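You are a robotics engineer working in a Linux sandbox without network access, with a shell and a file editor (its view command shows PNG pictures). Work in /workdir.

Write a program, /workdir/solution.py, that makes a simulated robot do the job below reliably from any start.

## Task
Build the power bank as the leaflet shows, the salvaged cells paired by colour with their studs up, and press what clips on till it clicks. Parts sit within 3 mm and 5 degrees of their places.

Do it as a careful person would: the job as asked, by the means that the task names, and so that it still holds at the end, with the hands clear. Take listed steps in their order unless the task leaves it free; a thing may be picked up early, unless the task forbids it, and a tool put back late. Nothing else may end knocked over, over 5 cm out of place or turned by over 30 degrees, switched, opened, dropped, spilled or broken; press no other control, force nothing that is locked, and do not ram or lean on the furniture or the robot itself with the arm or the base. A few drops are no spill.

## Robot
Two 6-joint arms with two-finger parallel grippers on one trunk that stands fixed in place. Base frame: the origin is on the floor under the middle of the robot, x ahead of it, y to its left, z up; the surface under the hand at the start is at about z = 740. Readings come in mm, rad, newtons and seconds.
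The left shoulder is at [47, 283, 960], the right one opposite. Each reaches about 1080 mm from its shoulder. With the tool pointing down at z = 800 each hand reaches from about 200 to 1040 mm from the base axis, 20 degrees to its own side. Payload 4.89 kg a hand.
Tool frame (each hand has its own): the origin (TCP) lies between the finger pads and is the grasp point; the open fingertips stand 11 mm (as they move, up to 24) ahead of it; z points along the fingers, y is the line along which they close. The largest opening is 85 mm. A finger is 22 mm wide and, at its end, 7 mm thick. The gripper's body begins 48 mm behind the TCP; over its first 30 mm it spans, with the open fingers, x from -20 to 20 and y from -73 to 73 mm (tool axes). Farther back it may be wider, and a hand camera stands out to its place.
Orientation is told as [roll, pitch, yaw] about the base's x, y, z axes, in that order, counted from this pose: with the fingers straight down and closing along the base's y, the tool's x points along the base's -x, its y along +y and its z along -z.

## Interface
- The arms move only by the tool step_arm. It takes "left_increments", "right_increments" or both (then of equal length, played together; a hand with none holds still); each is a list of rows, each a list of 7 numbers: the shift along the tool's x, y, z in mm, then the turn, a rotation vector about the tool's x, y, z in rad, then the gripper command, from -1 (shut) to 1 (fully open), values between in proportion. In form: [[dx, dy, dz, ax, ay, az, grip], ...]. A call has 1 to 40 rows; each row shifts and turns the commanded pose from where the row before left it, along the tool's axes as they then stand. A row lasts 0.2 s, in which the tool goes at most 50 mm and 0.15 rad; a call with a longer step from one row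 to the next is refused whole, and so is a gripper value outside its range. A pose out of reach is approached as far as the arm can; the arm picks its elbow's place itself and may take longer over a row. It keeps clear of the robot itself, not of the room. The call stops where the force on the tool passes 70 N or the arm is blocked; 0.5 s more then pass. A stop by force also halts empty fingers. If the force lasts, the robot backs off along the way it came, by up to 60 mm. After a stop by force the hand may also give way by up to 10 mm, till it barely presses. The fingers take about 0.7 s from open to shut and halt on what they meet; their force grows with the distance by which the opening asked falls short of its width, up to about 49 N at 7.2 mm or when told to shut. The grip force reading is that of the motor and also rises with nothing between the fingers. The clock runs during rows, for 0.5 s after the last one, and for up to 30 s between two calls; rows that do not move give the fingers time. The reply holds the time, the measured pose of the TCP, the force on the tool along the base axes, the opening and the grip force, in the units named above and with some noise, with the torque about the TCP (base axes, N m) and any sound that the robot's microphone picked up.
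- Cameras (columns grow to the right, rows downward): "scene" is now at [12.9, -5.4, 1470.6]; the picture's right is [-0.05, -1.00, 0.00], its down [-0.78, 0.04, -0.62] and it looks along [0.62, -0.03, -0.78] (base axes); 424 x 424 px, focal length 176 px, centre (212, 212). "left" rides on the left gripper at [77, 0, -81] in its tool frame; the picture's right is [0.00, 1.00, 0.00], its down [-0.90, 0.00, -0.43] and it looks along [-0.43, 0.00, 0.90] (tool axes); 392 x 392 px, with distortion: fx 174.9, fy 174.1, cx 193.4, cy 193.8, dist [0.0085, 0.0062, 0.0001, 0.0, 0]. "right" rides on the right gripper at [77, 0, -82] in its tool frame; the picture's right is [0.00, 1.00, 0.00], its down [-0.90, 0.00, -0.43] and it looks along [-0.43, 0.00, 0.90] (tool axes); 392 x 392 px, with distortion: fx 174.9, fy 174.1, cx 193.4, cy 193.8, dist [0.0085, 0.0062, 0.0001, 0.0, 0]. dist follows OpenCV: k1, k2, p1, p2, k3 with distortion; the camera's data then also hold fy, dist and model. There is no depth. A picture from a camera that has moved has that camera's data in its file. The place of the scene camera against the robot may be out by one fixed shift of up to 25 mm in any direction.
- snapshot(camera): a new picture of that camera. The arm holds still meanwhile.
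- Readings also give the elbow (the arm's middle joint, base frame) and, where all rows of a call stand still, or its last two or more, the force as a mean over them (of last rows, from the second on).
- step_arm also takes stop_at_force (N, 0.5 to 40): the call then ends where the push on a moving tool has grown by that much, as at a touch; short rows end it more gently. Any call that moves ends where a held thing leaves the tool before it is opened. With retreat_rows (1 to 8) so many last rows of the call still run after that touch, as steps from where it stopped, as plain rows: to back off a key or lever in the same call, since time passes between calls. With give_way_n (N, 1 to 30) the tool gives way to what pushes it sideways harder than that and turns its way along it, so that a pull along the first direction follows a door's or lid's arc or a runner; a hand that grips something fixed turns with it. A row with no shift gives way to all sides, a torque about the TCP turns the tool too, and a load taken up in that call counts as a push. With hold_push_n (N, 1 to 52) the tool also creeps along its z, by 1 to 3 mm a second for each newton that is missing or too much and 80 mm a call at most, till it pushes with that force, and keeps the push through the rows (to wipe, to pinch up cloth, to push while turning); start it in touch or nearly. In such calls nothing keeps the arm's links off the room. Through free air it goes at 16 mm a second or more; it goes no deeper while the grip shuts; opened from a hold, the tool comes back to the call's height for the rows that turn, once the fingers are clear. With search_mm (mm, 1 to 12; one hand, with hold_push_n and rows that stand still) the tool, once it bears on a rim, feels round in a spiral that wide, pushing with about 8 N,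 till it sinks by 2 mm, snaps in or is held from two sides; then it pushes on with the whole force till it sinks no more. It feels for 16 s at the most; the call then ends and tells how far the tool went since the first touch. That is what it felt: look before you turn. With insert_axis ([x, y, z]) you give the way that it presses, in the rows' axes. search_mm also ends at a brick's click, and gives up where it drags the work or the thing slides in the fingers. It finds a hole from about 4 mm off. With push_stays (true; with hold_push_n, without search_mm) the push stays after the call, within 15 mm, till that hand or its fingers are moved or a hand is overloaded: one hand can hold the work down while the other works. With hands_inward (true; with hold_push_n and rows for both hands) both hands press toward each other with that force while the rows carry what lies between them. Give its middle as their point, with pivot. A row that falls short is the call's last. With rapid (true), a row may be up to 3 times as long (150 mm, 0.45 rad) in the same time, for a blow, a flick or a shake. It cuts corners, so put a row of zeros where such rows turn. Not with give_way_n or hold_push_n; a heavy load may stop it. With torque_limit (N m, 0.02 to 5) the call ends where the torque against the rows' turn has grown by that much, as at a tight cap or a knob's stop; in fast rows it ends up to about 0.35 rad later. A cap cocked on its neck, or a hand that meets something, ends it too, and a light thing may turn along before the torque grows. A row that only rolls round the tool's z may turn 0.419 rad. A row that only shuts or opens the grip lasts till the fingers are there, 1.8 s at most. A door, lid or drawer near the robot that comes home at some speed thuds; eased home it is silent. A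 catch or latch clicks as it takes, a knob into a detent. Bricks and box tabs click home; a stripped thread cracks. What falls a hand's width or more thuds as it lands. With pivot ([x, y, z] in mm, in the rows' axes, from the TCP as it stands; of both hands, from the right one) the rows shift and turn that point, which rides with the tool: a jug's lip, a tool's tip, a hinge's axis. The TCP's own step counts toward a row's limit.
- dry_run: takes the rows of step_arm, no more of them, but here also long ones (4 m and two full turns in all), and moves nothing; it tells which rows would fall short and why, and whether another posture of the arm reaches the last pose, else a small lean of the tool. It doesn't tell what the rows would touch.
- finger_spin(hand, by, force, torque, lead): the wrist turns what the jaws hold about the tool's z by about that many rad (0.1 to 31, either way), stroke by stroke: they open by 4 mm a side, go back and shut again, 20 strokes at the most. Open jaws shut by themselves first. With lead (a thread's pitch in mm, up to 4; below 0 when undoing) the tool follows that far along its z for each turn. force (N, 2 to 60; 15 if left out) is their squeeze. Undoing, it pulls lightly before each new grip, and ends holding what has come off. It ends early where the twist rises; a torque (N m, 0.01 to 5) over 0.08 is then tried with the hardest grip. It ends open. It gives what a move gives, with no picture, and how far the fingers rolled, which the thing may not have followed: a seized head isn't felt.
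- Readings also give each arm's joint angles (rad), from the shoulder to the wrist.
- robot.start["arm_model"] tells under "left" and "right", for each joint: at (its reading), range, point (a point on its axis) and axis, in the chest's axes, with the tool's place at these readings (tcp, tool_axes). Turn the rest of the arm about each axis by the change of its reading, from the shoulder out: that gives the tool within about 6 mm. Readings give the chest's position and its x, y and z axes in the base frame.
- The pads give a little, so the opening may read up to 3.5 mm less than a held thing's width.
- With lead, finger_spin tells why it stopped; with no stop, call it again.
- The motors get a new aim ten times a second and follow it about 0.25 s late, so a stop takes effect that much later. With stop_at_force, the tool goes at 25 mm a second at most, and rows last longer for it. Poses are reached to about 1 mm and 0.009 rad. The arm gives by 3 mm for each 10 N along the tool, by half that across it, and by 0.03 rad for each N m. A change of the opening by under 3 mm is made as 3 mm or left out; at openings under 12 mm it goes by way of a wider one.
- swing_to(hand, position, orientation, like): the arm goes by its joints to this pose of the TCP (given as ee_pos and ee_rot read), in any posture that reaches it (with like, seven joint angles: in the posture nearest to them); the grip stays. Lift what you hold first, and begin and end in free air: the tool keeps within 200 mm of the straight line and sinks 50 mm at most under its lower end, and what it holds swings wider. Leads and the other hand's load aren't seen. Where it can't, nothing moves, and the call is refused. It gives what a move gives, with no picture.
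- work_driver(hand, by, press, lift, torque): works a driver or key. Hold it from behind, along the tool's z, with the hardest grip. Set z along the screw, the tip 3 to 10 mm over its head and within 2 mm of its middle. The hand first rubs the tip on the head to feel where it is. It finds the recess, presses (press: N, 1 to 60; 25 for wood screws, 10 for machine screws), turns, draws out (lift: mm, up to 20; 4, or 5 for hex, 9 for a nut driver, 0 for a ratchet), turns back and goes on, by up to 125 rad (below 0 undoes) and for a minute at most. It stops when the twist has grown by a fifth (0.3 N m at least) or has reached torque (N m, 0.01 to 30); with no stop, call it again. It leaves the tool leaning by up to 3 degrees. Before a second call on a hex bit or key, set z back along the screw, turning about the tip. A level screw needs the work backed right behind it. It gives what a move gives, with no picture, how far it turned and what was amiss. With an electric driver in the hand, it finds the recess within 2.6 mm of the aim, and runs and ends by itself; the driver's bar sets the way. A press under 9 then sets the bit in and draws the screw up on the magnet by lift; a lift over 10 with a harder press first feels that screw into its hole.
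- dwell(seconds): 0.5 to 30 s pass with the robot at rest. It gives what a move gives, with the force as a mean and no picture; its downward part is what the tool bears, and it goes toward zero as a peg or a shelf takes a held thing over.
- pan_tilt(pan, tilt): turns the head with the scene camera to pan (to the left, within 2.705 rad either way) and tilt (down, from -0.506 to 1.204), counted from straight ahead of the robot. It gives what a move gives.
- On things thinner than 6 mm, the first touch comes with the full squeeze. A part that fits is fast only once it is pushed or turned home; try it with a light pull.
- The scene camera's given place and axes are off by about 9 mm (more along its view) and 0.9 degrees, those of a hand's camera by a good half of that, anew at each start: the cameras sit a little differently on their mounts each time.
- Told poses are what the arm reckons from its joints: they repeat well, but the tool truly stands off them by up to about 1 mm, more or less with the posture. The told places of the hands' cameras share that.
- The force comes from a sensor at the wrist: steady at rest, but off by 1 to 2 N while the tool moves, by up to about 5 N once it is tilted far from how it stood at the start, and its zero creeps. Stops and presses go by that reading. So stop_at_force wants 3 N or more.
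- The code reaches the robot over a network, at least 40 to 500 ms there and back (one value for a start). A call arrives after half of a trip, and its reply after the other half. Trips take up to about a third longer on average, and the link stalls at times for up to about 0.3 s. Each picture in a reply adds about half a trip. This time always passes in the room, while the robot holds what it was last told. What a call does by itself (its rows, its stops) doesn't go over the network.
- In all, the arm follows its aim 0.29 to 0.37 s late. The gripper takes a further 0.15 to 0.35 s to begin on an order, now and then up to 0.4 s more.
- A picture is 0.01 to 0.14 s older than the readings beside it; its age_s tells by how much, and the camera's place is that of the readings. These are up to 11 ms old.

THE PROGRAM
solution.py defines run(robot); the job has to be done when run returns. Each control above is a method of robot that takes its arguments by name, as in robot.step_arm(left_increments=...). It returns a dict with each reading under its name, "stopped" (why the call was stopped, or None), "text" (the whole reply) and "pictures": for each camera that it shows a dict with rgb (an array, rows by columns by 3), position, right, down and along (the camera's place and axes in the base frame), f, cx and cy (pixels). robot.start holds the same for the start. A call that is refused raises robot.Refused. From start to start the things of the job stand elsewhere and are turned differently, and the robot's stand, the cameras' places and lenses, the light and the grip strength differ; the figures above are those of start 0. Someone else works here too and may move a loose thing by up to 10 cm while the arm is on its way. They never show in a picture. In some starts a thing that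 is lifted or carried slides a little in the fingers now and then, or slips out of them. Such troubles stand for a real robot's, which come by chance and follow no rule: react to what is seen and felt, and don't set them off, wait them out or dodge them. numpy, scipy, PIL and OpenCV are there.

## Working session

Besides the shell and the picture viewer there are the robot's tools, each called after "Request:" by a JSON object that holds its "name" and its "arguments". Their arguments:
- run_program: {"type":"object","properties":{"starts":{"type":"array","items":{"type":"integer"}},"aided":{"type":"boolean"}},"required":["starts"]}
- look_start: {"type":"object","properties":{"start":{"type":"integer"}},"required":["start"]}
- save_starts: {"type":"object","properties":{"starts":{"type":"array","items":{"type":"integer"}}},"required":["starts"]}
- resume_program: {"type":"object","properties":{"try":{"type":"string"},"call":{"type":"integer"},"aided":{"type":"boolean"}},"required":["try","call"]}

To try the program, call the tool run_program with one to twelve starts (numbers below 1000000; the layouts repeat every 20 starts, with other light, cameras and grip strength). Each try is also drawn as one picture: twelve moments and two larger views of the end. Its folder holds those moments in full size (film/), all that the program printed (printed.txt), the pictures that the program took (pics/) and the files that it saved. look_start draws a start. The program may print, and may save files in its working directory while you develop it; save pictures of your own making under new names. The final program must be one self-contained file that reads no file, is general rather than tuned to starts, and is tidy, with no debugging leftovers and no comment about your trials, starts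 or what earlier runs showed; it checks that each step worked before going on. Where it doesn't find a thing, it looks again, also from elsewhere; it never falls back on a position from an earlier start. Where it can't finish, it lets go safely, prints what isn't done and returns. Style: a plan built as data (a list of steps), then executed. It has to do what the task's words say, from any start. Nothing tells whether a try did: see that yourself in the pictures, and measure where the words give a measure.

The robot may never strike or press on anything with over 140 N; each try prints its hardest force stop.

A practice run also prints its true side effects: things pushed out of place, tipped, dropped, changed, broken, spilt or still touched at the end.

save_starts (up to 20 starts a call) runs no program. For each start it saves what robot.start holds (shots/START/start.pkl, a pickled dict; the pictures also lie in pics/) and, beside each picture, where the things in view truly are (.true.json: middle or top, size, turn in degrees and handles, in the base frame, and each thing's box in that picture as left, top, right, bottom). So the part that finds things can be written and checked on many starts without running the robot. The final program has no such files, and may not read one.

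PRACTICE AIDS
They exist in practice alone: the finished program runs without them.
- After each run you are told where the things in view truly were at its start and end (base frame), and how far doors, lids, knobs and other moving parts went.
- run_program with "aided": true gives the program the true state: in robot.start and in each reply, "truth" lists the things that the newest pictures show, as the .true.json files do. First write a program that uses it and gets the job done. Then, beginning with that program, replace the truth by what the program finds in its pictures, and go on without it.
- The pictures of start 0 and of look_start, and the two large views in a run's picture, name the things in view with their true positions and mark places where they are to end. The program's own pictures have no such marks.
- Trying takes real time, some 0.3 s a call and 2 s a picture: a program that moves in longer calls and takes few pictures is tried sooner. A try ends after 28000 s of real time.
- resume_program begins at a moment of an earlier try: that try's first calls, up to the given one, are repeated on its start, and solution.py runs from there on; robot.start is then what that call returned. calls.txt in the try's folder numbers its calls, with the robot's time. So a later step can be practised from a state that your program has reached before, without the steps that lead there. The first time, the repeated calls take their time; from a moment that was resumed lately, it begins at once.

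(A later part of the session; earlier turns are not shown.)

Request:
{"name": "run_program", "arguments": {"starts": [63,67,71,74,62,81,84,89], "aided": true}}

```text
start 63: the program ran to its end; ended at 1360 s after 751 calls; force stops 0; side effects: none; picture: runs/033_start63/film.png
truly, at the start (base frame, mm): green round cell middle [582.0, 163.0, 778.0], turned 70.0 degrees; green round cell middle [676.0, 40.0, 778.0], turned -26.0 degrees; pink round cell middle [605.0, 238.0, 778.0], turned -141.0 degrees; pink round cell middle [561.0, 49.0, 778.0], turned -90.0 degrees; blue round cell middle [667.0, 193.0, 778.0], turned -15.0 degrees; blue round cell middle [597.0, 106.0, 778.0], turned -16.0 degrees; white contact plate middle [693.0, 297.0, 751.0], turned -127.0 degrees; blue power board middle [720.0, -133.0, 755.0], turned -34.0 degrees; red fuse link middle [523.0, 86.0, 750.0], turned 77.0 degrees; orange power bank cover middle [761.0, -314.0, 775.0], turned 104.0 degrees; charge display middle [517.0, -291.0, 750.0], turned -148.0 degrees; green power button middle [549.0, -60.0, 751.0], turned -90.0 degrees; white torch lens middle [573.0, -162.0, 753.0], turned 82.0 degrees; black carrying handle middle [646.0, -294.0, 752.0], turned -170.0 degrees; power bank base middle [649.0, -50.0, 757.0], turned -90.0 degrees; beige work board middle [759.0, -50.0, 747.0], turned -90.0 degrees
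truly, at the end (base frame, mm): orange power bank cover middle [652.0, -50.0, 798.0], turned -90.0 degrees; white torch lens middle [639.0, -90.0, 839.0], turned 59.0 degrees; black carrying handle middle [669.0, -50.0, 843.0], turned 90.0 degrees; black barrel plug middle [458.0, -554.0, 745.0], turned -90.0 degrees; black barrel plug middle [458.0, -606.0, 745.0], turned -90.0 degrees; black lead middle [352.0, -580.0, 742.0]; blue slim plug middle [457.0, -670.0, 744.0], turned -90.0 degrees; blue lead middle [352.0, -696.0, 742.0]; blue wide plug middle [458.0, -722.0, 744.0], turned -90.0 degrees; red slim plug middle [457.0, -786.0, 744.0], turned -90.0 degrees
drops: ['green cell', 'display', 'lens', 'handle']
drop green cell [  6.  -11.7  12.5]
green cell: the green cell slipped out of the fingers
green cell: the green cell is not held as it should be
blue cell: the blue cell slipped out of the fingers
drop display [-0.3 -0.2 -0. ]
display: the display slipped out of the fingers
drop lens [ 0.2 -0.5 -0. ]
lens: the lens slipped out of the fingers
drop handle [-1.9 -8.4 11.2]
handle: the handle slipped out of the fingers
The power bank is built.

start 67: the program ran to its end; ended at 986 s after 528 calls; force stops 0; side effects: none; picture: runs/033_start67/film.png
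truly, at the start (base frame, mm): green round cell middle [593.0, 332.0, 778.0], turned -159.0 degrees; green round cell middle [653.0, 211.0, 778.0], turned 9.0 degrees; pink round cell middle [619.0, 370.0, 778.0], turned -90.0 degrees; pink round cell middle [595.0, 295.0, 778.0], turned 93.0 degrees; blue round cell middle [667.0, 339.0, 778.0], turned -147.0 degrees; blue round cell middle [614.0, 215.0, 778.0], turned -115.0 degrees; white contact plate middle [767.0, 383.0, 751.0], turned 52.0 degrees; blue power board middle [501.0, -45.0, 752.0], turned -144.0 degrees; red fuse link middle [535.0, 280.0, 750.0], turned 149.0 degrees; orange power bank cover middle [751.0, -49.0, 775.0], turned -106.0 degrees; charge display middle [571.0, -12.0, 750.0], turned -138.0 degrees; green power button middle [758.0, 313.0, 751.0], turned 142.0 degrees; white torch lens middle [559.0, -211.0, 753.0], turned 25.0 degrees; black carrying handle middle [668.0, -172.0, 752.0], turned 69.0 degrees; power bank base middle [649.0, 100.0, 757.0], turned -90.0 degrees; beige work board middle [759.0, 100.0, 747.0], turned -90.0 degrees
truly, at the end (base frame, mm): orange power bank cover middle [651.0, 100.0, 798.0], turned -90.0 degrees; charge display middle [638.0, 134.0, 837.0], turned -90.0 degrees; green power button middle [638.0, 94.0, 837.0], turned 164.0 degrees; white torch lens middle [638.0, 60.0, 839.0], turned 21.0 degrees; black carrying handle middle [668.0, 99.0, 843.0], turned 89.0 degrees; black barrel plug middle [458.0, -456.0, 745.0], turned -90.0 degrees; blue slim plug middle [457.0, -520.0, 744.0], turned -90.0 degrees; black barrel plug middle [458.0, -404.0, 745.0], turned -90.0 degrees; blue wide plug middle [458.0, -572.0, 744.0], turned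 -90.0 degrees; black lead middle [352.0, -430.0, 742.0]; blue lead middle [352.0, -546.0, 742.0]; red slim plug middle [457.0, -636.0, 744.0], turned -90.0 degrees
drops: ['green cell', 'button', 'lens', 'handle']
drop green cell [-0.9  0.1 -0. ]
green cell: the green cell slipped out of the fingers
drop button [-5.  -4.8  8.4]
button: the button slipped out of the fingers
drop lens [0.2 0.3 0. ]
lens: the lens slipped out of the fingers
drop handle [-2.9 -1.6  4.7]
handle: the handle slipped out of the fingers
handle: the handle is not between the fingers
The power bank is built.

start 71: the program ran to its end; ended at 1238 s after 652 calls; force stops 0; side effects: none; picture: runs/033_start71/film.png
truly, at the start (base frame, mm): green round cell middle [509.0, 215.0, 778.0], turned -90.0 degrees; green round cell middle [683.0, 89.0, 778.0], turned 55.0 degrees; pink round cell middle [617.0, 259.0, 778.0], turned 37.0 degrees; pink round cell middle [523.0, 124.0, 778.0], turned -79.0 degrees; blue round cell middle [665.0, 221.0, 778.0], turned 3.0 degrees; blue round cell middle [609.0, 120.0, 778.0], turned -176.0 degrees; white contact plate middle [705.0, -46.0, 751.0], turned 171.0 degrees; blue power board middle [459.0, -128.0, 752.0], turned 162.0 degrees; red fuse link middle [485.0, 271.0, 750.0], turned -165.0 degrees; orange power bank cover middle [736.0, -262.0, 775.0], turned -178.0 degrees; charge display middle [694.0, -126.0, 750.0], turned 17.0 degrees; green power button middle [660.0, 290.0, 751.0], turned -84.0 degrees; white torch lens middle [457.0, -58.0, 753.0], turned 33.0 degrees; black carrying handle middle [458.0, -227.0, 752.0], turned -156.0 degrees; black barrel plug middle [408.0, -504.0, 745.0], turned -90.0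 degrees; power bank base middle [599.0, 0.0, 757.0], turned -90.0 degrees
truly, at the end (base frame, mm): orange power bank cover middle [603.0, 1.0, 798.0], turned -89.0 degrees; charge display middle [589.0, 35.0, 837.0], turned -89.0 degrees; green power button middle [590.0, -5.0, 837.0], turned -73.0 degrees; white torch lens middle [591.0, -39.0, 839.0], turned 26.0 degrees; black carrying handle middle [620.0, 2.0, 843.0], turned 90.0 degrees; black barrel plug middle [408.0, -504.0, 745.0], turned -90.0 degrees; black barrel plug middle [408.0, -556.0, 745.0], turned -90.0 degrees; black lead middle [302.0, -530.0, 742.0]; blue slim plug middle [407.0, -620.0, 744.0], turned -90.0 degrees; blue wide plug middle [408.0, -672.0, 744.0], turned -90.0 degrees; blue lead middle [303.0, -646.0, 742.0]; red slim plug middle [407.0, -736.0, 744.0], turned -90.0 degrees
drops: ['pink cell', 'board', 'button', 'lens']
drop pink cell [-0.2  0.  -0. ]
pink cell: the pink cell slipped out of the fingers
drop board [-4.5 -4.3  9.1]
board: the board slipped out of the fingers
plate: the plate is not between the fingers
fuse: the fuse does not sit in its place
drop button [-0.6 -0.7 -0. ]
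button: the button slipped out of the fingers
drop lens [0.3 0.3 0. ]
lens: the lens slipped out of the fingers
The power bank is built.

start 74: the program ran to its end; ended at 1011 s after 557 calls; force stops 0; side effects: none; picture: runs/033_start74/film.png
truly, at the start (base frame, mm): green round cell middle [509.0, 315.0, 778.0], turned -90.0 degrees; green round cell middle [716.0, 182.0, 778.0], turned -79.0 degrees; pink round cell middle [569.0, 370.0, 778.0], turned -90.0 degrees; pink round cell middle [552.0, 210.0, 778.0], turned -48.0 degrees; blue round cell middle [638.0, 281.0, 778.0], turned -109.0 degrees; blue round cell middle [605.0, 198.0, 778.0], turned 63.0 degrees; white contact plate middle [704.0, 245.0, 751.0], turned 93.0 degrees; blue power board middle [442.0, 13.0, 753.0], turned 176.0 degrees; red fuse link middle [466.0, 200.0, 750.0], turned 147.0 degrees; orange power bank cover middle [647.0, -72.0, 775.0], turned -176.0 degrees; charge display middle [718.0, 35.0, 750.0], turned -165.0 degrees; green power button middle [509.0, 204.0, 751.0], turned -142.0 degrees; white torch lens middle [573.0, -198.0, 753.0], turned -4.0 degrees; black carrying handle middle [479.0, -183.0, 752.0], turned -125.0 degrees; power bank base middle [599.0, 100.0, 757.0], turned -90.0 degrees; black barrel plug middle [408.0, -404.0, 745.0], turned -90.0 degrees
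truly, at the end (base frame, mm): orange power bank cover middle [601.0, 100.0, 798.0], turned -90.0 degrees; charge display middle [588.0, 134.0, 837.0], turned -90.0 degrees; green power button middle [588.0, 94.0, 837.0], turned -140.0 degrees; white torch lens middle [588.0, 60.0, 839.0], turned 59.0 degrees; black carrying handle middle [618.0, 99.0, 843.0], turned 90.0 degrees; black barrel plug middle [408.0, -456.0, 745.0], turned -90.0 degrees; blue slim plug middle [407.0, -520.0, 744.0], turned -90.0 degrees; black barrel plug middle [408.0, -404.0, 745.0], turned -90.0 degrees; blue wide plug middle [408.0, -572.0, 744.0], turned -90.0 degrees; black lead middle [302.0, -430.0, 742.0]; blue lead middle [302.0, -546.0, 742.0]; red slim plug middle [407.0, -636.0, 744.0], turned -90.0 degrees
drops: ['blue cell', 'board', 'fuse', 'lens']
drop blue cell [ 1.7 -1.6  9.6]
blue cell: the blue cell slipped out of the fingers
drop board [ 0.1 -0.2 -0. ]
board: the board slipped out of the fingers
drop fuse [-4.1  0.3  8.2]
fuse: the fuse slipped out of the fingers
cover: the cover is not held as it should be
drop lens [2.5 3.5 3. ]
lens: the lens slipped out of the fingers
The power bank is built.

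start 62: the program ran to its end; ended at 1288 s after 623 calls; force stops 0; side effects: none; picture: runs/033_start62/film.png
truly, at the start (base frame, mm): green round cell middle [509.0, 115.0, 778.0], turned -90.0 degrees; green round cell middle [640.0, 8.0, 778.0], turned 93.0 degrees; pink round cell middle [559.0, 200.0, 778.0], turned -32.0 degrees; pink round cell middle [509.0, 60.0, 778.0], turned -90.0 degrees; blue round cell middle [680.0, 160.0, 778.0], turned -55.0 degrees; blue round cell middle [574.0, 96.0, 778.0], turned 118.0 degrees; white contact plate middle [714.0, 90.0, 751.0], turned -90.0 degrees; blue power board middle [543.0, -224.0, 755.0], turned -48.0 degrees; red fuse link middle [440.0, 19.0, 747.0], turned -114.0 degrees; orange power bank cover middle [691.0, -363.0, 775.0], turned 7.0 degrees; charge display middle [470.0, -156.0, 750.0], turned 179.0 degrees; green power button middle [441.0, -97.0, 745.0], turned 134.0 degrees; white torch lens middle [551.0, -284.0, 753.0], turned -16.0 degrees; black carrying handle middle [694.0, -171.0, 752.0], turned 88.0 degrees; power bank base middle [599.0, -100.0, 757.0], turned -90.0 degrees; beige work board middle [709.0, -100.0, 747.0], turned -90.0 degrees
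truly, at the end (base frame, mm): green round cell middle [586.0, -55.0, 781.0], turned -95.0 degrees; green round cell middle [613.0, -56.0, 781.0], turned 87.0 degrees; pink round cell middle [586.0, -82.0, 781.0], turned -57.0 degrees; blue round cell middle [587.0, -110.0, 781.0], turned -82.0 degrees; white contact plate middle [600.0, -82.0, 814.0], turned -91.0 degrees; blue power board middle [600.0, -147.0, 789.0], turned -90.0 degrees; red fuse link middle [440.0, 19.0, 747.0], turned -114.0 degrees; orange power bank cover middle [691.0, -363.0, 775.0], turned 7.0 degrees; charge display middle [470.0, -156.0, 750.0], turned 179.0 degrees; green power button middle [441.0, -97.0, 745.0], turned 134.0 degrees; white torch lens middle [551.0, -284.0, 753.0], turned -16.0 degrees; black carrying handle middle [694.0, -171.0, 752.0], turned 88.0 degrees; black barrel plug middle [408.0, -604.0, 745.0], turned -90.0 degrees; black barrel plug middle [408.0, -656.0, 745.0], turned -90.0 degrees; black lead middle [302.0, -630.0, 742.0]; blue slim plug middle [407.0, -720.0, 744.0], turned -90.0 degrees
drops: ['board', 'plate', 'cover', 'lens']
board: the board is not between the fingers
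drop board [0.2 0.8 0. ]
board: the board slipped out of the fingers
plate: the plate slipped out of the fingers
drop plate [-0.8 -0.6 -0. ]
plate: the plate slipped out of the fingers
plate: the plate does not go down
plate: the base is not to be found
plate: the base is not to be found
plate: the base is not to be found
plate: the base is not to be found
plate: the base is not to be found
plate: the base is not to be found
plate: the base is not to be found
Not done: plate, fuse, cover, display, button, lens, handle

start 81: the program ran to its end; ended at 610 s after 192 calls; force stops 0; side effects: none; picture: runs/033_start81/film.png
truly, at the start (base frame, mm): green round cell middle [544.0, 206.0, 778.0], turned 23.0 degrees; green round cell middle [619.0, 180.0, 778.0], turned 109.0 degrees; pink round cell middle [593.0, 277.0, 778.0], turned -101.0 degrees; pink round cell middle [509.0, 160.0, 778.0], turned -90.0 degrees; blue round cell middle [649.0, 239.0, 778.0], turned -13.0 degrees; blue round cell middle [582.0, 141.0, 778.0], turned -54.0 degrees; white contact plate middle [717.0, 231.0, 751.0], turned 113.0 degrees; blue power board middle [482.0, -283.0, 755.0], turned 76.0 degrees; red fuse link middle [445.0, 289.0, 748.0], turned 107.0 degrees; orange power bank cover middle [711.0, -139.0, 775.0], turned -92.0 degrees; charge display middle [555.0, -109.0, 750.0], turned 142.0 degrees; green power button middle [545.0, 30.0, 751.0], turned -91.0 degrees; white torch lens middle [441.0, -211.0, 750.0], turned -69.0 degrees; black carrying handle middle [642.0, -264.0, 752.0], turned 102.0 degrees; power bank base middle [599.0, 0.0, 757.0], turned -90.0 degrees; beige work board middle [709.0, 0.0, 747.0], turned -90.0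 degrees
truly, at the end (base frame, mm): green round cell middle [585.0, 45.0, 782.0], turned 16.0 degrees; green round cell middle [613.0, 44.0, 781.0], turned 105.0 degrees; pink round cell middle [593.0, 277.0, 778.0], turned -101.0 degrees; pink round cell middle [605.0, 25.0, 793.0], turned -111.0 degrees; blue round cell middle [649.0, 239.0, 778.0], turned -13.0 degrees; blue round cell middle [582.0, 141.0, 778.0], turned -54.0 degrees; white contact plate middle [717.0, 231.0, 751.0], turned 113.0 degrees; blue power board middle [482.0, -283.0, 755.0], turned 76.0 degrees; orange power bank cover middle [711.0, -139.0, 775.0], turned -92.0 degrees; charge display middle [555.0, -109.0, 750.0], turned 142.0 degrees; green power button middle [545.0, 30.0, 751.0], turned -91.0 degrees; white torch lens middle [441.0, -211.0, 750.0], turned -69.0 degrees; black carrying handle middle [642.0, -264.0, 752.0], turned 102.0 degrees; black barrel plug middle [408.0, -504.0, 745.0], turned -90.0 degrees; black barrel plug middle [408.0, -556.0, 745.0], turned -90.0 degrees; black lead middle [302.0, -530.0, 742.0]
drops: ['pink cell', 'board', 'plate', 'lens']
drop pink cell [ 5.5 -3.5  4.5]
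pink cell: the pink cell slipped out of the fingers
pink cell: the pink cell is not between the fingers
pink cell: the fingers cannot get at the pink cell
pink cell: the fingers cannot get at the pink cell
pink cell: the fingers cannot get at the pink cell
pink cell: the fingers cannot get at the pink cell
pink cell: the fingers cannot get at the pink cell
pink cell: the fingers cannot get at the pink cell
pink cell: the fingers cannot get at the pink cell
pink cell: the fingers cannot get at the pink cell
Not done: pink cell, pink cell, blue cell, blue cell, board, plate, fuse, cover, display, button, lens, handle

start 84: the program ran to its end; ended at 2089 s after 1123 calls; force stops 0; side effects: none; picture: runs/033_start84/film.png
truly, at the start (base frame, mm): green round cell middle [559.0, 265.0, 778.0], turned -90.0 degrees; green round cell middle [682.0, 237.0, 778.0], turned -96.0 degrees; pink round cell middle [601.0, 448.0, 772.0], turned 46.0 degrees; pink round cell middle [559.0, 210.0, 778.0], turned -90.0 degrees; blue round cell middle [681.0, 308.0, 778.0], turned -109.0 degrees; blue round cell middle [598.0, 192.0, 778.0], turned -166.0 degrees; white contact plate middle [559.0, 107.0, 751.0], turned 132.0 degrees; blue power board middle [551.0, -247.0, 755.0], turned -106.0 degrees; red fuse link middle [489.0, 196.0, 744.0], turned 87.0 degrees; orange power bank cover middle [765.0, -67.0, 775.0], turned -98.0 degrees; charge display middle [510.0, -149.0, 750.0], turned -7.0 degrees; green power button middle [641.0, 256.0, 751.0], turned -174.0 degrees; white torch lens middle [654.0, -249.0, 753.0], turned -44.0 degrees; black carrying handle middle [632.0, -79.0, 752.0], turned 61.0 degrees; power bank base middle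 [649.0, 50.0, 757.0], turned -90.0 degrees; beige work board middle [759.0, 50.0, 747.0], turned -90.0 degrees
truly, at the end (base frame, mm): orange power bank cover middle [653.0, 49.0, 798.0], turned -90.0 degrees; charge display middle [640.0, 83.0, 837.0], turned -90.0 degrees; black carrying handle middle [670.0, 49.0, 843.0], turned 90.0 degrees; black barrel plug middle [458.0, -506.0, 745.0], turned -90.0 degrees; black barrel plug middle [458.0, -454.0, 745.0], turned -90.0 degrees; black lead middle [352.0, -480.0, 742.0]; blue slim plug middle [457.0, -570.0, 744.0], turned -90.0 degrees; blue wide plug middle [458.0, -622.0, 744.0], turned -90.0 degrees; blue lead middle [352.0, -596.0, 742.0]; red slim plug middle [457.0, -686.0, 744.0], turned -90.0 degrees
drops: ['plate', 'cover', 'lens', 'handle']
drop plate [ 0.7 -1.6 -0. ]
plate: the plate slipped out of the fingers
plate: the plate does not go down
plate: the base is not to be found
plate: the base is not to be found
plate: the base is not to be found
plate: the base is not to be found
plate: the base is not to be found
plate: the base is not to be found
drop cover [-0.3 -0.   0. ]
cover: the cover slipped out of the fingers
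drop lens [ 2.4 -2.4  2.3]
lens: the lens slipped out of the fingers
lens: the lens slipped out of the fingers
lens: the lens cannot be passed on as it is held
lens: the fingers did not close on the lens
lens: the fingers struck the lens
lens: the lens slipped out of the fingers
lens: the fingers did not close on the lens
drop handle [-0.1  0.4 -0. ]
handle: the handle slipped out of the fingers
The power bank is built.

start 89: the program ran to its end; ended at 1660 s after 792 calls; force stops 0; side effects: none; picture: runs/033_start89/film.png
truly, at the start (base frame, mm): green round cell middle [509.0, 215.0, 778.0], turned -90.0 degrees; green round cell middle [700.0, 196.0, 778.0], turned -150.0 degrees; pink round cell middle [532.0, 279.0, 778.0], turned -90.0 degrees; pink round cell middle [509.0, 160.0, 778.0], turned -90.0 degrees; blue round cell middle [710.0, 254.0, 778.0], turned -105.0 degrees; blue round cell middle [599.0, 100.0, 778.0], turned 78.0 degrees; white contact plate middle [693.0, 323.0, 751.0], turned -180.0 degrees; blue power board middle [460.0, -286.0, 755.0], turned -124.0 degrees; red fuse link middle [442.0, 164.0, 748.0], turned -146.0 degrees; orange power bank cover middle [685.0, -298.0, 775.0], turned 53.0 degrees; charge display middle [553.0, -266.0, 750.0], turned 66.0 degrees; green power button middle [694.0, 126.0, 751.0], turned -9.0 degrees; white torch lens middle [628.0, -162.0, 753.0], turned -159.0 degrees; black carrying handle middle [687.0, -204.0, 752.0], turned -4.0 degrees; power bank base middle [599.0, 0.0, 757.0], turned -90.0 degrees; beige work board middle [709.0, 0.0, 747.0], turned -90.0 degrees
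truly, at the end (base frame, mm): green round cell middle [586.0, 44.0, 781.0], turned -69.0 degrees; green round cell middle [613.0, 43.0, 781.0], turned -167.0 degrees; pink round cell middle [586.0, 16.0, 781.0], turned -109.0 degrees; blue round cell middle [586.0, -11.0, 781.0], turned -122.0 degrees; white contact plate middle [600.0, 17.0, 814.0], turned -90.0 degrees; blue power board middle [599.0, -47.0, 789.0], turned -91.0 degrees; red fuse link middle [442.0, 164.0, 748.0], turned -146.0 degrees; orange power bank cover middle [685.0, -298.0, 775.0], turned 53.0 degrees; charge display middle [553.0, -266.0, 750.0], turned 66.0 degrees; green power button middle [694.0, 126.0, 751.0], turned -9.0 degrees; white torch lens middle [628.0, -162.0, 753.0], turned -159.0 degrees; black carrying handle middle [687.0, -204.0, 752.0], turned -4.0 degrees; black barrel plug middle [408.0, -504.0, 745.0], turned -90.0 degrees; black barrel plug middle [408.0, -556.0, 745.0], turned -90.0 degrees; blue slim plug middle [407.0, -620.0, 744.0], turned -90.0 degrees; black lead middle [302.0, -530.0, 742.0]
green cell: the green cell slipped out of the fingers
drops: ['green cell', 'plate', 'display', 'button']
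drop green cell [-1.2  8.5  2.9]
green cell: the green cell slipped out of the fingers
green cell: the green cell is not between the fingers
green cell: the fingers did not close on the green cell
green cell: the fingers did not close on the green cell
green cell: the green cell slipped out of the fingers
drop plate [-0.6  0.2 -0. ]
plate: the plate slipped out of the fingers
plate: the plate does not go down
plate: the base is not to be found
plate: the base is not to be found
plate: the base is not to be found
plate: the base is not to be found
plate: the base is not to be found
plate: the base is not to be found
plate: the base is not to be found
plate: the base is not to be found
Not done: plate, fuse, cover, display, button, lens, handle
```

```bash
cd /workdir; python3 dev/land.py 'runs/033*'; grep -n "DROP" runs/033_start{62,84,89,81}/log.txt
```

```text
033_start62 266 board [0.2 0.8 0. ] -> (array([0., 0., 2.]), 0) 39 s push_home
033_start62 317 plate [-0.8 -0.6 -0. ] -> (array([ 1.,  1., -0.]), 0) 626 s push_home
033_start63 70 green cell [  6.  -11.7  12.5] -> (array([12.,  5., 19.]), 0) 196 s pass_on survey pass_on insert push_home
033_start63 541 display [-0.3 -0.2 -0. ] -> (array([-1.,  1.,  1.]), 0) 90 s shift_aside insert
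033_start63 630 lens [ 0.2 -0.5 -0. ] -> (array([0., 0., 1.]), 0) 29 s push_home
033_start63 678 handle [-1.9 -8.4 11.2] -> (array([-29.,  92., -91.]), 90) 130 s survey pass_on insert
033_start67 51 green cell [-0.9  0.1 -0. ] -> (array([-1.,  1., -0.]), 0) 24 s push_home
033_start67 395 button [-5.  -4.8  8.4] -> (array([11., -6.,  2.]), 17) 51 s insert
033_start67 444 lens [0.2 0.3 0. ] -> (array([0., 0., 1.]), 0) 34 s push_home
033_start67 485 handle [-2.9 -1.6  4.7] -> (array([ 5., -3.,  1.]), 2) 75 s shift_aside insert
033_start71 130 pink cell [-0.2  0.  -0. ] -> (array([ 0., -0., -0.]), 0) 24 s push_home
033_start71 232 board [-4.5 -4.3  9.1] -> (array([-10.,   1.,   7.]), 20) 114 s shift_aside insert
033_start71 563 button [-0.6 -0.7 -0. ] -> (array([ 1., -0.,  1.]), 0) 36 s push_home
033_start71 590 lens [0.3 0.3 0. ] -> (array([-0., -1.,  1.]), 0) 31 s push_home
033_start74 205 blue cell [ 1.7 -1.6  9.6] -> (array([ 0.,  2., -0.]), 0) 23 s push_home
033_start74 256 board [ 0.1 -0.2 -0. ] -> (array([-0.,  1.,  2.]), 0) 47 s push_home
033_start74 316 fuse [-4.1  0.3  8.2] -> (array([-6.,  6.,  1.]), 5) 46 s insert
033_start74 483 lens [2.5 3.5 3. ] -> (array([-2.,  1.,  2.]), 7) 65 s insert
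033_start81 101 pink cell [ 5.5 -3.5  4.5] -> (array([-9., -8., 12.]), 25) 392 s shift_aside shift_aside shift_aside shift_aside shift_aside shift_aside shift_aside shift_aside
033_start84 257 plate [ 0.7 -1.6 -0. ] -> (array([-2.,  0., -0.]), 0) 530 s push_home shift_aside insert
033_start84 712 cover [-0.3 -0.   0. ] -> (array([-2.,  0.,  3.]), 0) 50 s push_home
033_start84 810 lens [ 2.4 -2.4  2.3] -> (array([-4., -1., -0.]), 170) 483 s shift_aside pass_on pass_on pass_on survey pass_on insert
033_start84 1075 handle [-0.1  0.4 -0. ] -> (array([-2.,  1.,  1.]), 0) 89 s shift_aside insert
033_start89 109 green cell [-1.2  8.5  2.9] -> (array([-1., 26., -0.]), 0) 410 s survey shift_aside shift_aside pass_on insert push_home
033_start89 446 plate [-0.6  0.2 -0. ] -> (array([-2., -0., -0.]), 0) 699 s push_home
runs/033_start62/log.txt:226: 545 #266 DROP board [0.2 0.8 0. ]
runs/033_start62/log.txt:276: 658 #317 DROP plate [-0.8 -0.6 -0. ]
runs/033_start84/log.txt:239: 442 #257 DROP plate [ 0.7 -1.6 -0. ]
runs/033_start84/log.txt:433:1257 #712 DROP cover [-0.3 -0.   0. ]
runs/033_start84/log.txt:533:1454 #810 DROP lens [ 2.4 -2.4  2.3]
runs/033_start84/log.txt:728:1995 #1075 DROP handle [-0.1  0.4 -0. ]
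runs/033_start89/log.txt:65: 223 #109 DROP green cell [-1.2  8.5  2.9]
runs/033_start89/log.txt:377: 956 #446 DROP plate [-0.6  0.2 -0. ]
runs/033_start81/log.txt:76: 183 #101 DROP pink cell [ 5.5 -3.5  4.5]
```

```bash
cd /workdir && cat dev/shim.py dev/off.py dev/seq.py dev/rs.py; cat src/1_geometry.py
```

```text
# ======== dev shim
import pickle, time as _time, traceback, functools
np.set_printoptions(suppress=True, precision=1, linewidth=200)
_LOG = open('log.txt', 'w'); _T = [0.]; _SH = []; _N = [0]; _TRUTH = {}; _B = [None]
def log(*a): print('%4.0f #%d' % (_T[0], _N[0]), *[np.round(x, 2) if isinstance(x, (float, np.floating)) else x for x in a], file=_LOG, flush=True)
def _e(T): return Rotation.from_matrix(T[:3, :3]).as_euler('xyz', True)
def _p(T): return '%s%s' % (T[:3, 3], _e(T))
class _Robot:
    def __init__(s, r): s.r = r; s.start = r.start; s.Refused = r.Refused
    def step_arm(s, **k):
        _N[0] += 1; r = s.r.step_arm(**k); _T[0] = r['time']; side = 'left' if 'left_increments' in k else 'right'
        extra = ' | '.join(l for l in r['text'].split('\n') if not l.startswith(('left', 'right', 'chest', 'head', 'time', 'stops so far')))
        extra = extra.replace("the force on the tool changed by as much as was asked; the commanded pose now lies on the row's line, as far along as the tool got", 'force')
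        o = {a: b for a, b in k.items() if 'incre' not in a}
        if extra.strip() or o: log('   arm', side[0], list(o.values()), r[side + '_ee_pos'], 'F', r[side + '_force'], 'w', r[side + '_gripper_width'], extra)
        return r
    def snapshot(s, **k):
        _N[0] += 1; r = s.r.snapshot(**k); s.truth = r.get('truth') or []; s.pic = r['pictures'][k['camera']]
        return r
def _wrap(cls, name, before=None, after=None):
    f = getattr(cls, name)
    def g(self, *a, **k):
        if before: before(self, *a, **k)
        try: r = f(self, *a, **k)
        except Trouble as t:
            if not hasattr(t, 'told'): t.told = 1; log('!! TROUBLE in', name, t)
            raise
        if after: after(self, r, *a, **k)
        return r
    setattr(cls, name, g)
def _truth(name):
    key = {'board': 'power board', 'fuse': 'fuse', 'base': 'bank base'}.get(name, name.replace(' cell', ' round cell'))
    return [(t['centre'], t['yaw'], t['tilt']) for t in getattr(_B[0].robot, 'truth', []) if key in t['name']]
def _snap(self, v, hand):
    _SH.append(dict(n=_N[0], side=hand.side, pic=self.robot.pic, truth=self.robot.truth, mount=hand.mount, white=hand.white, tint=hand.tint, hands=[(h.pose, h.width) for h in self.hands],
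                    held=hand.held and (hand.held.kind.name, hand.held.body.pose), base=self.base, origin=self.ground.origin, done=len(self.done), loose=[(p.kind.name, p.body.pose) for p in self.loose]))
    for h in self.hands:
        if h.held:
            b = h.bodies()[1]; t = [x for x in _truth(h.held.kind.name) if np.linalg.norm(x[0] - b.centre) < 25]
            if t: log('   held', h.held.kind.name, 'truth-exp in tool', (t[0][0] - b.centre) @ h.pose[:3, :3], 'tilt', t[0][2], 'yaw', t[0][1], _e(b.pose))
_wrap(Bench, 'snapshot', after=_snap)
_wrap(Bench, 'travel'); _wrap(Hand, 'move'); _wrap(Hand, 'play')
_wrap(Bench, 'calibrate', after=lambda s, r, b: log('calibrate', r, r and _p(s.base), _truth('base'), [_p(h.mount) for h in s.hands]))
_wrap(Bench, 'take_stock', after=lambda s, r, *a: log('stock', len(s.loose), ' '.join('%s(%d,%d|%d)' % (p.kind.name[:3], *p.body.centre[:2], 100 * p.quality) for p in s.loose)))
_wrap(Bench, 'examine', after=lambda s, r, p: log('examine', p.kind.name, len(r), p.body.centre, _e(p.body.pose), _truth(p.kind.name)))
_wrap(Bench, 'locate_work', after=lambda s, r, h, *a: log('work', h.side[0], _p(s.base), _truth('base')))
_wrap(Builder, 'fit', before=lambda s, st: log('==== STEP', st.name, len(s.done)))
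_wrap(Builder, 'pick', before=lambda s, p, v, h, g, o: log('pick', h.side[0], _p(p.body.pose @ g.pose @ DOWN), o))
_wrap(Builder, 'close_on', after=lambda s, r, h, p, g: log('grip', h.side[0], h.width, 'off', _p(h.held.body.pose @ g.pose)) or s.snapshot(h))
_wrap(Builder, 'insert', before=lambda s, st, h: log('insert', h.side[0]), after=lambda s, r, st, h: log('clicks', dict(s.heard)))
_wrap(Builder, 'lower', after=lambda s, r, st, h, T: log('lower', r, h.pose[:3, 3] - T[:3, 3]))
for _n in ('pass_on', 'set_down', 'shift_aside', 'push_home', 'sits', 'turn_over', 'fetch', 'free_hands', 'line_up', 'survey', 'find', 'finish'):
    if hasattr(Builder, _n): _wrap(Builder, _n, before=None if _n in ('fetch', 'find') else functools.partial(lambda n, *a, **k: log(n), _n))
_rate, _fit, _rec = rate, fit_edges, recognise
_depth = [0]
def _caller(): return traceback.extract_stack(limit=3)[0].name
_QUIET = ('fit', 'propped_up', 'askew', 'recognise', 'candidates', 'calibrate', '<genexpr>', '<listcomp>')
def rate(body, *a):
    m = _rate(body, *a); c = _caller()
    if c not in _QUIET: log('   rate', c, 'merit %.0f share %.2f outline %.2f view %.2f' % (m.merit, m.share, m.outline, m.in_view))
    return m
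def fit_edges(body, views, *a, **k):
    b = _fit(body, views, *a, **k); c = _caller()
    if c not in _QUIET: log('   fit', c, len(views), 'moved', b.centre - body.centre, rotvec(b.pose @ inv(body.pose)) / DEG)
    return b
def recognise(kind, *a, **k):
    M = _rec(kind, *a, **k); log('   rec', kind.name, '%.2f/%.2f' % (M[0].share, M[0].outline), [(round(m.merit), round(apart(kind, m.body, M[0].body)[1])) for m in M[:3]])
    return M
_init = Builder.__init__
def _new(s, r): _init(s, r); _B[0] = s
Builder.__init__ = _new
_run = run
def run(robot):
    try: _run(_Robot(robot))
    except Exception: log(traceback.format_exc()); print(traceback.format_exc()[-600:])
    finally: pickle.dump(_SH, open('shots.pkl', 'wb'))
_askew = askew
def askew(kind, *a):
    m = _askew(kind, *a); log('   askew', kind.name, '%.2f/%.2f' % (m.share, m.outline), m.body.centre, _e(m.body.pose))
    return m
# offline: rebuild views from an unaided run's pictures
import sys,glob,json,pickle,os
import numpy as np, cv2
src=''.join(open(f).read() for f in sorted(glob.glob('/workdir/src/*.py')))
exec(src)
np.set_printoptions(suppress=True,precision=1,linewidth=200)
class Cam:
    def __init__(s,side): s.side=side; s.mount=np.eye(4); s.white=np.ones(3); s.tint=np.zeros(3)
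def files(run):
    fs=[f for f in glob.glob(f'/workdir/runs/{run}/pics/*.png') if 'scene' not in f and not os.path.basename(f).startswith('000')]
    return {int(os.path.basename(f).split('_')[0]):f for f in fs}
class Off(Bench):
    def __init__(s,run,base_xy):
        s.hands=[Cam('left'),Cam('right')]; s.fs=files(run); s.ground=Ground(); s.fixed=[]; s.base=None
        s.loose,s.done,s.false_leads=[],[],[]
        ns=sorted(s.fs); sv=[s.view(n) for n in ns[:4]]; s.balance(sv)
        rough=Body(BASE,shift(*base_xy,MAT_Z)@turn(Z,-90))
        for hand,nn in ((s.hands[1],ns[4:10]),(s.hands[0],ns[10:16])):
            views=[s.view(n) for n in nn]; assert all(v.camera is hand for v in views)
            outline=fit_edges(Body(BASE.bare,rough.pose),views,[],(20,20,.4,.01,.01,10),reaches=(14,12,10,8,6,4,3,2),camera=hand)
            rough=upright(fit_edges(upright(Body(BASE,outline.pose)),views,[],(20,20,.02,.01,.01,10),camera=hand))
            around=apply(rough.pose,grid(np.arange(-200,200,10),np.arange(-130,130,10),[0]))
            hand.white=np.median(np.vstack([v.colours(around,[rough]) for v in views]),axis=0)
        s.base=rough.pose; s.ground=Ground(np.r_[rough.pose[:2,3],MAT_Z])
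        s.fixed=[Body(m,pose(s.ground.origin)) for m in (*NESTS,LEAFLET,OTHER_WORK)]
        s.measure_tint(sv)
    def view(s,n,width=85):
        f=s.fs[n]; pic=json.load(open(f[:-4]+'.json')); pic['rgb']=cv2.imread(f)[...,::-1]
        v=View(pic,s.hands['right' in f]); v.hands=[Body(gripper(width),v.told@inv(CAMERA))]
        return v
def eul(T): return Rotation.from_matrix(T[:3,:3]).as_euler('xyz',True)
def show(m,kind,ref=None):
    return 'c%s e%s merit %.0f share %.2f outl %.2f view %.2f sure %d'%(m.body.centre,eul(m.body.pose),m.merit,m.share,m.outline,m.in_view,m.sure)
import sys,glob,cv2,numpy as np
sys.path.insert(0,'/workdir/dev')
import inner
# seq.py run x y from to [scale]
run,x,y,a,b=sys.argv[1],*map(int,sys.argv[2:6]); s=float(sys.argv[6]) if len(sys.argv)>6 else .6
inner.centre=lambda run: np.array([x,y,790.])
num=lambda f:int(f.split('/')[-1].split('_')[0])
ims=[]
for f,im in sorted(inner.crops('/workdir/runs/'+run),key=lambda c:num(c[0])):
    if a<=num(f)<=b:
        im=cv2.resize(im,None,fx=s,fy=s,interpolation=cv2.INTER_AREA); cv2.putText(im,f.split('/')[-1][:-4],(2,12),0,0.4,(0,255,255),1); ims.append(im)
cols=int(1500/(260*s))
while len(ims)%cols: ims.append(ims[0]*0)
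cv2.imwrite('/tmp/seq.png',np.vstack([np.hstack(ims[i:i+cols]) for i in range(0,len(ims),cols)]))


def restore(robot, run, start, n):
    """the Builder as it was at call n of an earlier try"""
    S0 = pickle.load(open('/workdir/shots/%d/start.pkl' % (start % 20), 'rb')); st = dict(S0); st.update(robot.start); st['arm_model'] = S0['arm_model']
    R = _Robot(robot); R.start = st; B = Builder(R); _N[0] = n
    S = [d for d in pickle.load(open('/workdir/runs/%s/shots.pkl' % run, 'rb')) if d['n'] <= n]
    for h in B.hands:
        d = [d for d in S if d['side'] == h.side][-1]; h.mount, h.white, h.tint = d['mount'], d['white'], d.get('tint', np.zeros(3))
    d = S[-1]; B.base = d['base']; B.ground = Ground(d['origin']); B.done = list(PLAN[:d['done']])
    B.fixed = [Body(model, pose(B.ground.origin)) for model in (*NESTS, LEAFLET, OTHER_WORK)]
    B.loose = [Part(KINDS[k], Body(KINDS[k].model, T)) for k, T in d['loose']]
    return B
"""Builds the power bank that the leaflet shows.

The job is the list PLAN. Every part is found with the hand cameras by matching a solid model of it,
turned upright between the two hands where it lies on its side, pressed into its place and checked.
Lengths are in mm and poses are 4 x 4 matrices.
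"""
import re
from collections import Counter
from contextlib import contextmanager
from dataclasses import dataclass
from functools import cached_property, lru_cache, partial
from itertools import product

import cv2
import numpy as np
from scipy.spatial import ConvexHull
from scipy.spatial.transform import Rotation

# ---------------------------------------------------------------------------------------- geometry

DEG = np.pi / 180
X, Y, Z = np.eye(3)


def unit(v):
    v = np.asarray(v, float)
    return v / np.maximum(np.linalg.norm(v, axis=-1, keepdims=True), 1e-9)


def rot(vector):
    return cv2.Rodrigues(np.asarray(vector, float))[0]


def rotvec(matrix):
    return Rotation.from_matrix(matrix[:3, :3]).as_rotvec()


def pose(position=(0, 0, 0), rotation=np.eye(3)):
    T = np.eye(4)
    T[:3, :3], T[:3, 3] = rotation, position
    return T


def shift(x=0., y=0., z=0.):
    return pose((x, y, z))


def turn(axis, degrees):
    return pose(rotation=rot(np.asarray(axis) * degrees * DEG))


def inv(T):
    return pose(-T[:3, :3].T @ T[:3, 3], T[:3, :3].T)


def apply(T, points):
    return np.asarray(points, float) @ T[:3, :3].T + T[:3, 3]


def angle(a, b):
    """The angle between two directions, in degrees."""
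    return np.arccos(np.clip(unit(a) @ unit(b), -1, 1)) / DEG


def grid(*axes):
    return np.stack(np.meshgrid(*axes, indexing='ij'), -1).reshape(-1, len(axes)).astype(float)


def box(x, y, z):
    """The corners of a box, from its three spans."""
    return grid(x, y, z)


def slab(length, width, z, radius=0., at=(0, 0)):
    """The corners of a box about an upright axis, with rounded upright edges."""
    arcs = [(a * (length / 2 - radius + radius * np.cos(t)), b * (width / 2 - radius + radius * np.sin(t)))
            for a, b, t in product((1, -1), (1, -1), np.linspace(0, np.pi / 2, 4 if radius else 1))]
    return np.array([(at[0] + x, at[1] + y, height) for x, y in arcs for height in z])


def lathe(*rings, at=(0, 0)):
    """The corners of a round body, from its rings (radius, height)."""
    return np.array([(at[0] + r * np.cos(t), at[1] + r * np.sin(t), z)
                     for r, z in rings for t in np.arange(20) * np.pi / 10])


def drum(radius, z, at=(0, 0)):
    return lathe((radius, z[0]), (radius, z[1]), at=at)


class Solid:
    """A convex body of one paint. A mark is only seen, it is in nothing's way."""

    def __init__(self, corners, paint='black', mark=False):
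        self.corners, self.paint, self.mark = corners, paint, mark
        hull = ConvexHull(corners)
        planes = np.unique(hull.equations.round(5), axis=0)
        self.normals, self.offsets = planes[:, :3], planes[:, 3]
        self.centre = corners.mean(0)
        self.radius = np.linalg.norm(corners - self.centre, axis=1).max()
        self.edges = [(*corners[np.delete(hull.simplices[f], k)], *hull.equations[[f, g], :3])
                      for f, others in enumerate(hull.neighbors) for k, g in enumerate(others)
                      if f < g and hull.equations[f, :3] @ hull.equations[g, :3] < .9999]

    def distance(self, points):
        """How far points lie outside at least; below zero within."""
        return (points @ self.normals.T + self.offsets).max(-1)

    def entry(self, eye, rays):
        """How far each ray goes from the eye till it enters; infinite where it misses."""
        depth = np.full(len(rays), np.inf)
        middle = self.centre - eye
        near = np.flatnonzero(middle @ middle - (rays @ middle) ** 2 < self.radius ** 2)
        slope = rays[near] @ self.normals.T + 1e-12
        reach = -(self.normals @ eye + self.offsets) / slope
        enter = np.where(slope < 0, reach, 0).max(1)
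        hit = (enter > 0) & (enter < np.where(slope > 0, reach, np.inf).min(1))
        depth[near[hit]] = enter[hit]
        return depth


class Model:
    """A rigid thing made of solids, with points strung along its edges."""

    def __init__(self, *solids, spacing=1.5):
        self.solids = solids
        self.bodies = [s for s in solids if not s.mark]
        self.paints = np.array([s.paint for s in solids] + [''])
        self.paint = max(self.bodies, key=lambda s: s.radius).paint
        self.corners = np.vstack([s.corners for s in self.bodies])
        self.low, self.high = self.corners.min(0), self.corners.max(0)
        self.centre = (self.low + self.high) / 2
        self.radius = np.linalg.norm(self.corners - self.centre, axis=1).max()
        rows = []
        for solid in solids:
            for a, b, n1, n2 in solid.edges:
                length = np.linalg.norm(b - a)
                count = max(1, round(length / spacing))
                share = (np.arange(count)[:, None] + .5) / count
                traits = np.r_[(b - a) / length, n1, n2, length / count, solid.mark]
                rows.append(np.c_[a + share * (b - a), np.tile(traits, (count, 1))])
        rows = np.vstack(rows)
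        self.points, self.tangents, self.faces = rows[:, :3], rows[:, 3:6], rows[:, 6:12].reshape(-1, 2, 3)
        self.lengths = rows[:, 12]
        self.skin = np.r_[self.corners, self.points[rows[:, 13] == 0]]

    @cached_property
    def bare(self):
        """The same without its marks."""
        return Model(*self.bodies)

    def cast(self, eye, rays):
        """The depth and the index of the solid that each ray meets first (-1 for none)."""
        depths = np.array([s.entry(eye, rays) for s in self.solids])
        depth = depths.min(0)
        return depth, np.where(np.isfinite(depth), depths.argmin(0), -1)

    def distance(self, points, within):
        """The least distance of the points from the model, where it is less than `within`."""
        least = within
        points = points[((points > self.low - within) & (points < self.high + within)).all(1)]
        if len(points):
            least = min(least, *(s.distance(points).min() for s in self.bodies))
        return least


@dataclass(eq=False, frozen=True)
class Body:
    """A model at a pose."""
    model: Model
    pose: np.ndarray

    @cached_property
    def centre(self):
        return apply(self.pose, self.model.centre)

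    @cached_property
    def bounds(self):
        corners = apply(self.pose, self.model.corners)
        return corners.min(0), corners.max(0)

    @property
    def bottom(self):
        return self.bounds[0][2]

    @property
    def top(self):
        return self.bounds[1][2]

    def moved(self, T):
        return Body(self.model, T @ self.pose)

    def cast(self, eye, rays):
        return self.model.cast(apply(inv(self.pose), eye), rays @ self.pose[:3, :3])

    def gap(self, other, within):
        """The clearance between two bodies, up to `within`; below zero where they overlap."""
        if max(*(self.bounds[0] - other.bounds[1]), *(other.bounds[0] - self.bounds[1])) >= within:
            return within
        into = inv(other.pose) @ self.pose
        return min(other.model.distance(apply(into, self.model.skin), within),
                   self.model.distance(apply(inv(into), other.model.skin), within))
```

```bash
cd /workdir && sed -n 276,330p runs/033_start62/log.txt | cut -c1-220; echo ......; sed -n 377,410p runs/033_start89/log.txt | cut -c1-220
```

```text
 658 #317 DROP plate [-0.8 -0.6 -0. ]
 660 #318 !! TROUBLE in play the plate slipped out of the fingers
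 660 #318 free_hands
 662 #319 ==== STEP plate 7
 670 #323    rec plate 0.86/0.89 [(1442, 0), (1306, 180), (1301, 180)]
 670 #323    fit seated 2 moved [-0.1  0.   0.2] [ 0.   0.3 -0.7]
 670 #323    rate seated merit 1440 share 0.86 outline 0.89 view 0.46
 670 #323    askew plate 0.86/0.89 [598.7 -82.1 814.7] [ -0.3   0.  -90.6]
 670 #323 examine plate 2 [598.7 -82.1 814.7] [ -0.3   0.  -90.6] [([600.0, -83.0, 814.0], -90.0, 0)]
 670 #323 finish
 670 #323 push_home
 682 #326    arm r [8] [598.7, -82.8, 840.2] F [-1.5, -0.8, 7.2] w 0.0 
 684 #327 !! TROUBLE in push_home the plate does not go down
 684 #327 free_hands
 686 #328 ==== STEP plate 7
 694 #332    rec plate 0.87/0.88 [(1499, 0), (1347, 180), (1347, 179)]
 694 #332    fit seated 2 moved [ 0.3  0.1 -0.2] [-0.  -0.1 -0.7]
 694 #332    rate seated merit 1499 share 0.87 outline 0.88 view 0.47
 694 #332    askew plate 0.87/0.88 [599.1 -82.  814.3] [  0.1  -0.  -90.6]
 694 #332 examine plate 2 [599.1 -82.1 814.3] [  0.1   0.  -90.6] [([600.0, -82.0, 814.0], -91.0, 0)]
 773 #370 !! TROUBLE in locate_work the base is not to be found
 773 #370 free_hands
 773 #370 ==== STEP plate 7
 782 #374    rec plate 0.87/0.88 [(1485, 0), (1338, 179), (1335, 179)]
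 782 #374    fit seated 2 moved [-0.1  0.4 -0. ] [ 0.   0.1 -0.6]
 782 #374    rate seated merit 1487 share 0.87 outline 0.89 view 0.47
 782 #374    askew plate 0.87/0.89 [599.1 -82.  814.5] [ -0.1   0.  -90.6]
 782 #374 examine plate 2 [599.1 -82.  814.5] [ -0.1  -0.  -90.6] [([600.0, -82.0, 814.0], -91.0, 0)]
 857 #412 !! TROUBLE in locate_work the base is not to be found
 857 #412 free_hands
 857 #412 ==== STEP plate 7
 867 #416    rec plate 0.87/0.89 [(1514, 0), (1346, 180), (1345, 179)]
 867 #416    fit seated 2 moved [ 0.  -1.5  0.4] [-0.2  0.3 -0.7]
 867 #416    rate seated merit 1513 share 0.87 outline 0.89 view 0.47
 867 #416    askew plate 0.87/0.89 [599.1 -82.1 814.9] [ -0.3  -0.2 -90.7]
 867 #416 examine plate 2 [599.1 -82.3 814.8] [ -0.1   0.1 -90.6] [([600.0, -82.0, 814.0], -91.0, 0)]
 941 #454 !! TROUBLE in locate_work the base is not to be found
 941 #454 free_hands
 941 #454 ==== STEP plate 7
 951 #458    rec plate 0.87/0.88 [(1503, 0), (1356, 179), (1354, 179)]
 951 #458    fit seated 2 moved [ 0.1 -0.5 -0.1] [-0.2  0.  -0.7]
 951 #458    rate seated merit 1504 share 0.87 outline 0.88 view 0.47
 951 #458    askew plate 0.87/0.88 [599.1 -82.1 814.4] [ -0.   -0.2 -90.6]
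 951 #458 examine plate 2 [599.1 -82.3 814.4] [  0.1  -0.  -90.6] [([600.0, -82.0, 814.0], -91.0, 0)]
1029 #496 !! TROUBLE in locate_work the base is not to be found
1029 #496 free_hands
1029 #496 ==== STEP plate 7
1038 #500    rec plate 0.87/0.89 [(1475, 0), (1327, 179), (1325, 179)]
1038 #500    fit seated 2 moved [-0.   0.1 -0.2] [-0.2  0.1 -0.6]
1038 #500    rate seated merit 1474 share 0.87 outline 0.89 view 0.46
1038 #500    askew plate 0.87/0.89 [599.1 -82.1 814.3] [ -0.1  -0.2 -90.6]
1038 #500 examine plate 2 [599.2 -82.1 814.2] [ -0.   -0.1 -90.6] [([600.0, -82.0, 814.0], -91.0, 0)]
1114 #538 !! TROUBLE in locate_work the base is not to be found
1114 #538 free_hands
1114 #538 ==== STEP plate 7
......
 956 #446 DROP plate [-0.6  0.2 -0. ]
 958 #447 !! TROUBLE in play the plate slipped out of the fingers
 958 #447 free_hands
 960 #448 ==== STEP plate 7
 968 #452    rec plate 0.81/0.80 [(1433, 0), (1290, 180), (1289, 177)]
 968 #452    fit seated 2 moved [0.4 0.3 0.4] [ 0.6  0.4 -0. ]
 968 #452    rate seated merit 1442 share 0.81 outline 0.76 view 0.48
 968 #452    askew plate 0.81/0.76 [600.7  15.7 814.9] [ -0.4   0.6 -90.2]
 968 #452 examine plate 2 [600.8  16.  814.6] [  0.    0.2 -90.3] [([600.0, 17.0, 814.0], -90.0, 0)]
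 968 #452 finish
 968 #452 push_home
 975 #454    arm l [8] [599.9, 15.3, 840.4] F [-1.8, -0.6, 8.1] w 0.0 
 977 #455 !! TROUBLE in push_home the plate does not go down
 977 #455 free_hands
 979 #456 ==== STEP plate 7
 986 #460    rec plate 0.82/0.76 [(1472, 0), (1294, 177), (1290, 180)]
 986 #460    fit seated 2 moved [ 0.4 -0.   0.3] [0.8 0.8 0.1]
 986 #460    rate seated merit 1472 share 0.82 outline 0.78 view 0.49
 986 #460    askew plate 0.82/0.78 [600.8  15.4 814.8] [ -0.8   0.8 -90. ]
 986 #460 examine plate 2 [600.8  15.4 814.8] [ -0.6   0.7 -90.1] [([600.0, 17.0, 814.0], -90.0, 0)]
1058 #497 !! TROUBLE in locate_work the base is not to be found
1058 #497 free_hands
1058 #497 ==== STEP plate 7
1072 #502    rec plate 0.81/0.81 [(1541, 0), (1325, 180), (1321, 178)]
1072 #502    fit seated 2 moved [ 1.5 -2.3 -2.6] [-2.7 -2.1 -1. ]
1072 #502    rate seated merit 1207 share 0.70 outline 0.71 view 0.47
1072 #502    askew plate 0.81/0.82 [600.8  15.7 814.7] [ -0.1   0.3 -90.2]
1072 #502 examine plate 2 [600.8  15.8 814.6] [  0.    0.2 -90.2] [([600.0, 17.0, 814.0], -90.0, 0)]
1143 #539 !! TROUBLE in locate_work the base is not to be found
1143 #539 free_hands
1143 #539 ==== STEP plate 7
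1156 #544    rec plate 0.82/0.77 [(1453, 0), (1293, 177), (1283, 179)]
1156 #544    fit seated 2 moved [ 1.1 -0.7 -0.3] [-0.2 -0.  -0.5]
1156 #544    rate seated merit 1441 share 0.81 outline 0.77 view 0.48
```

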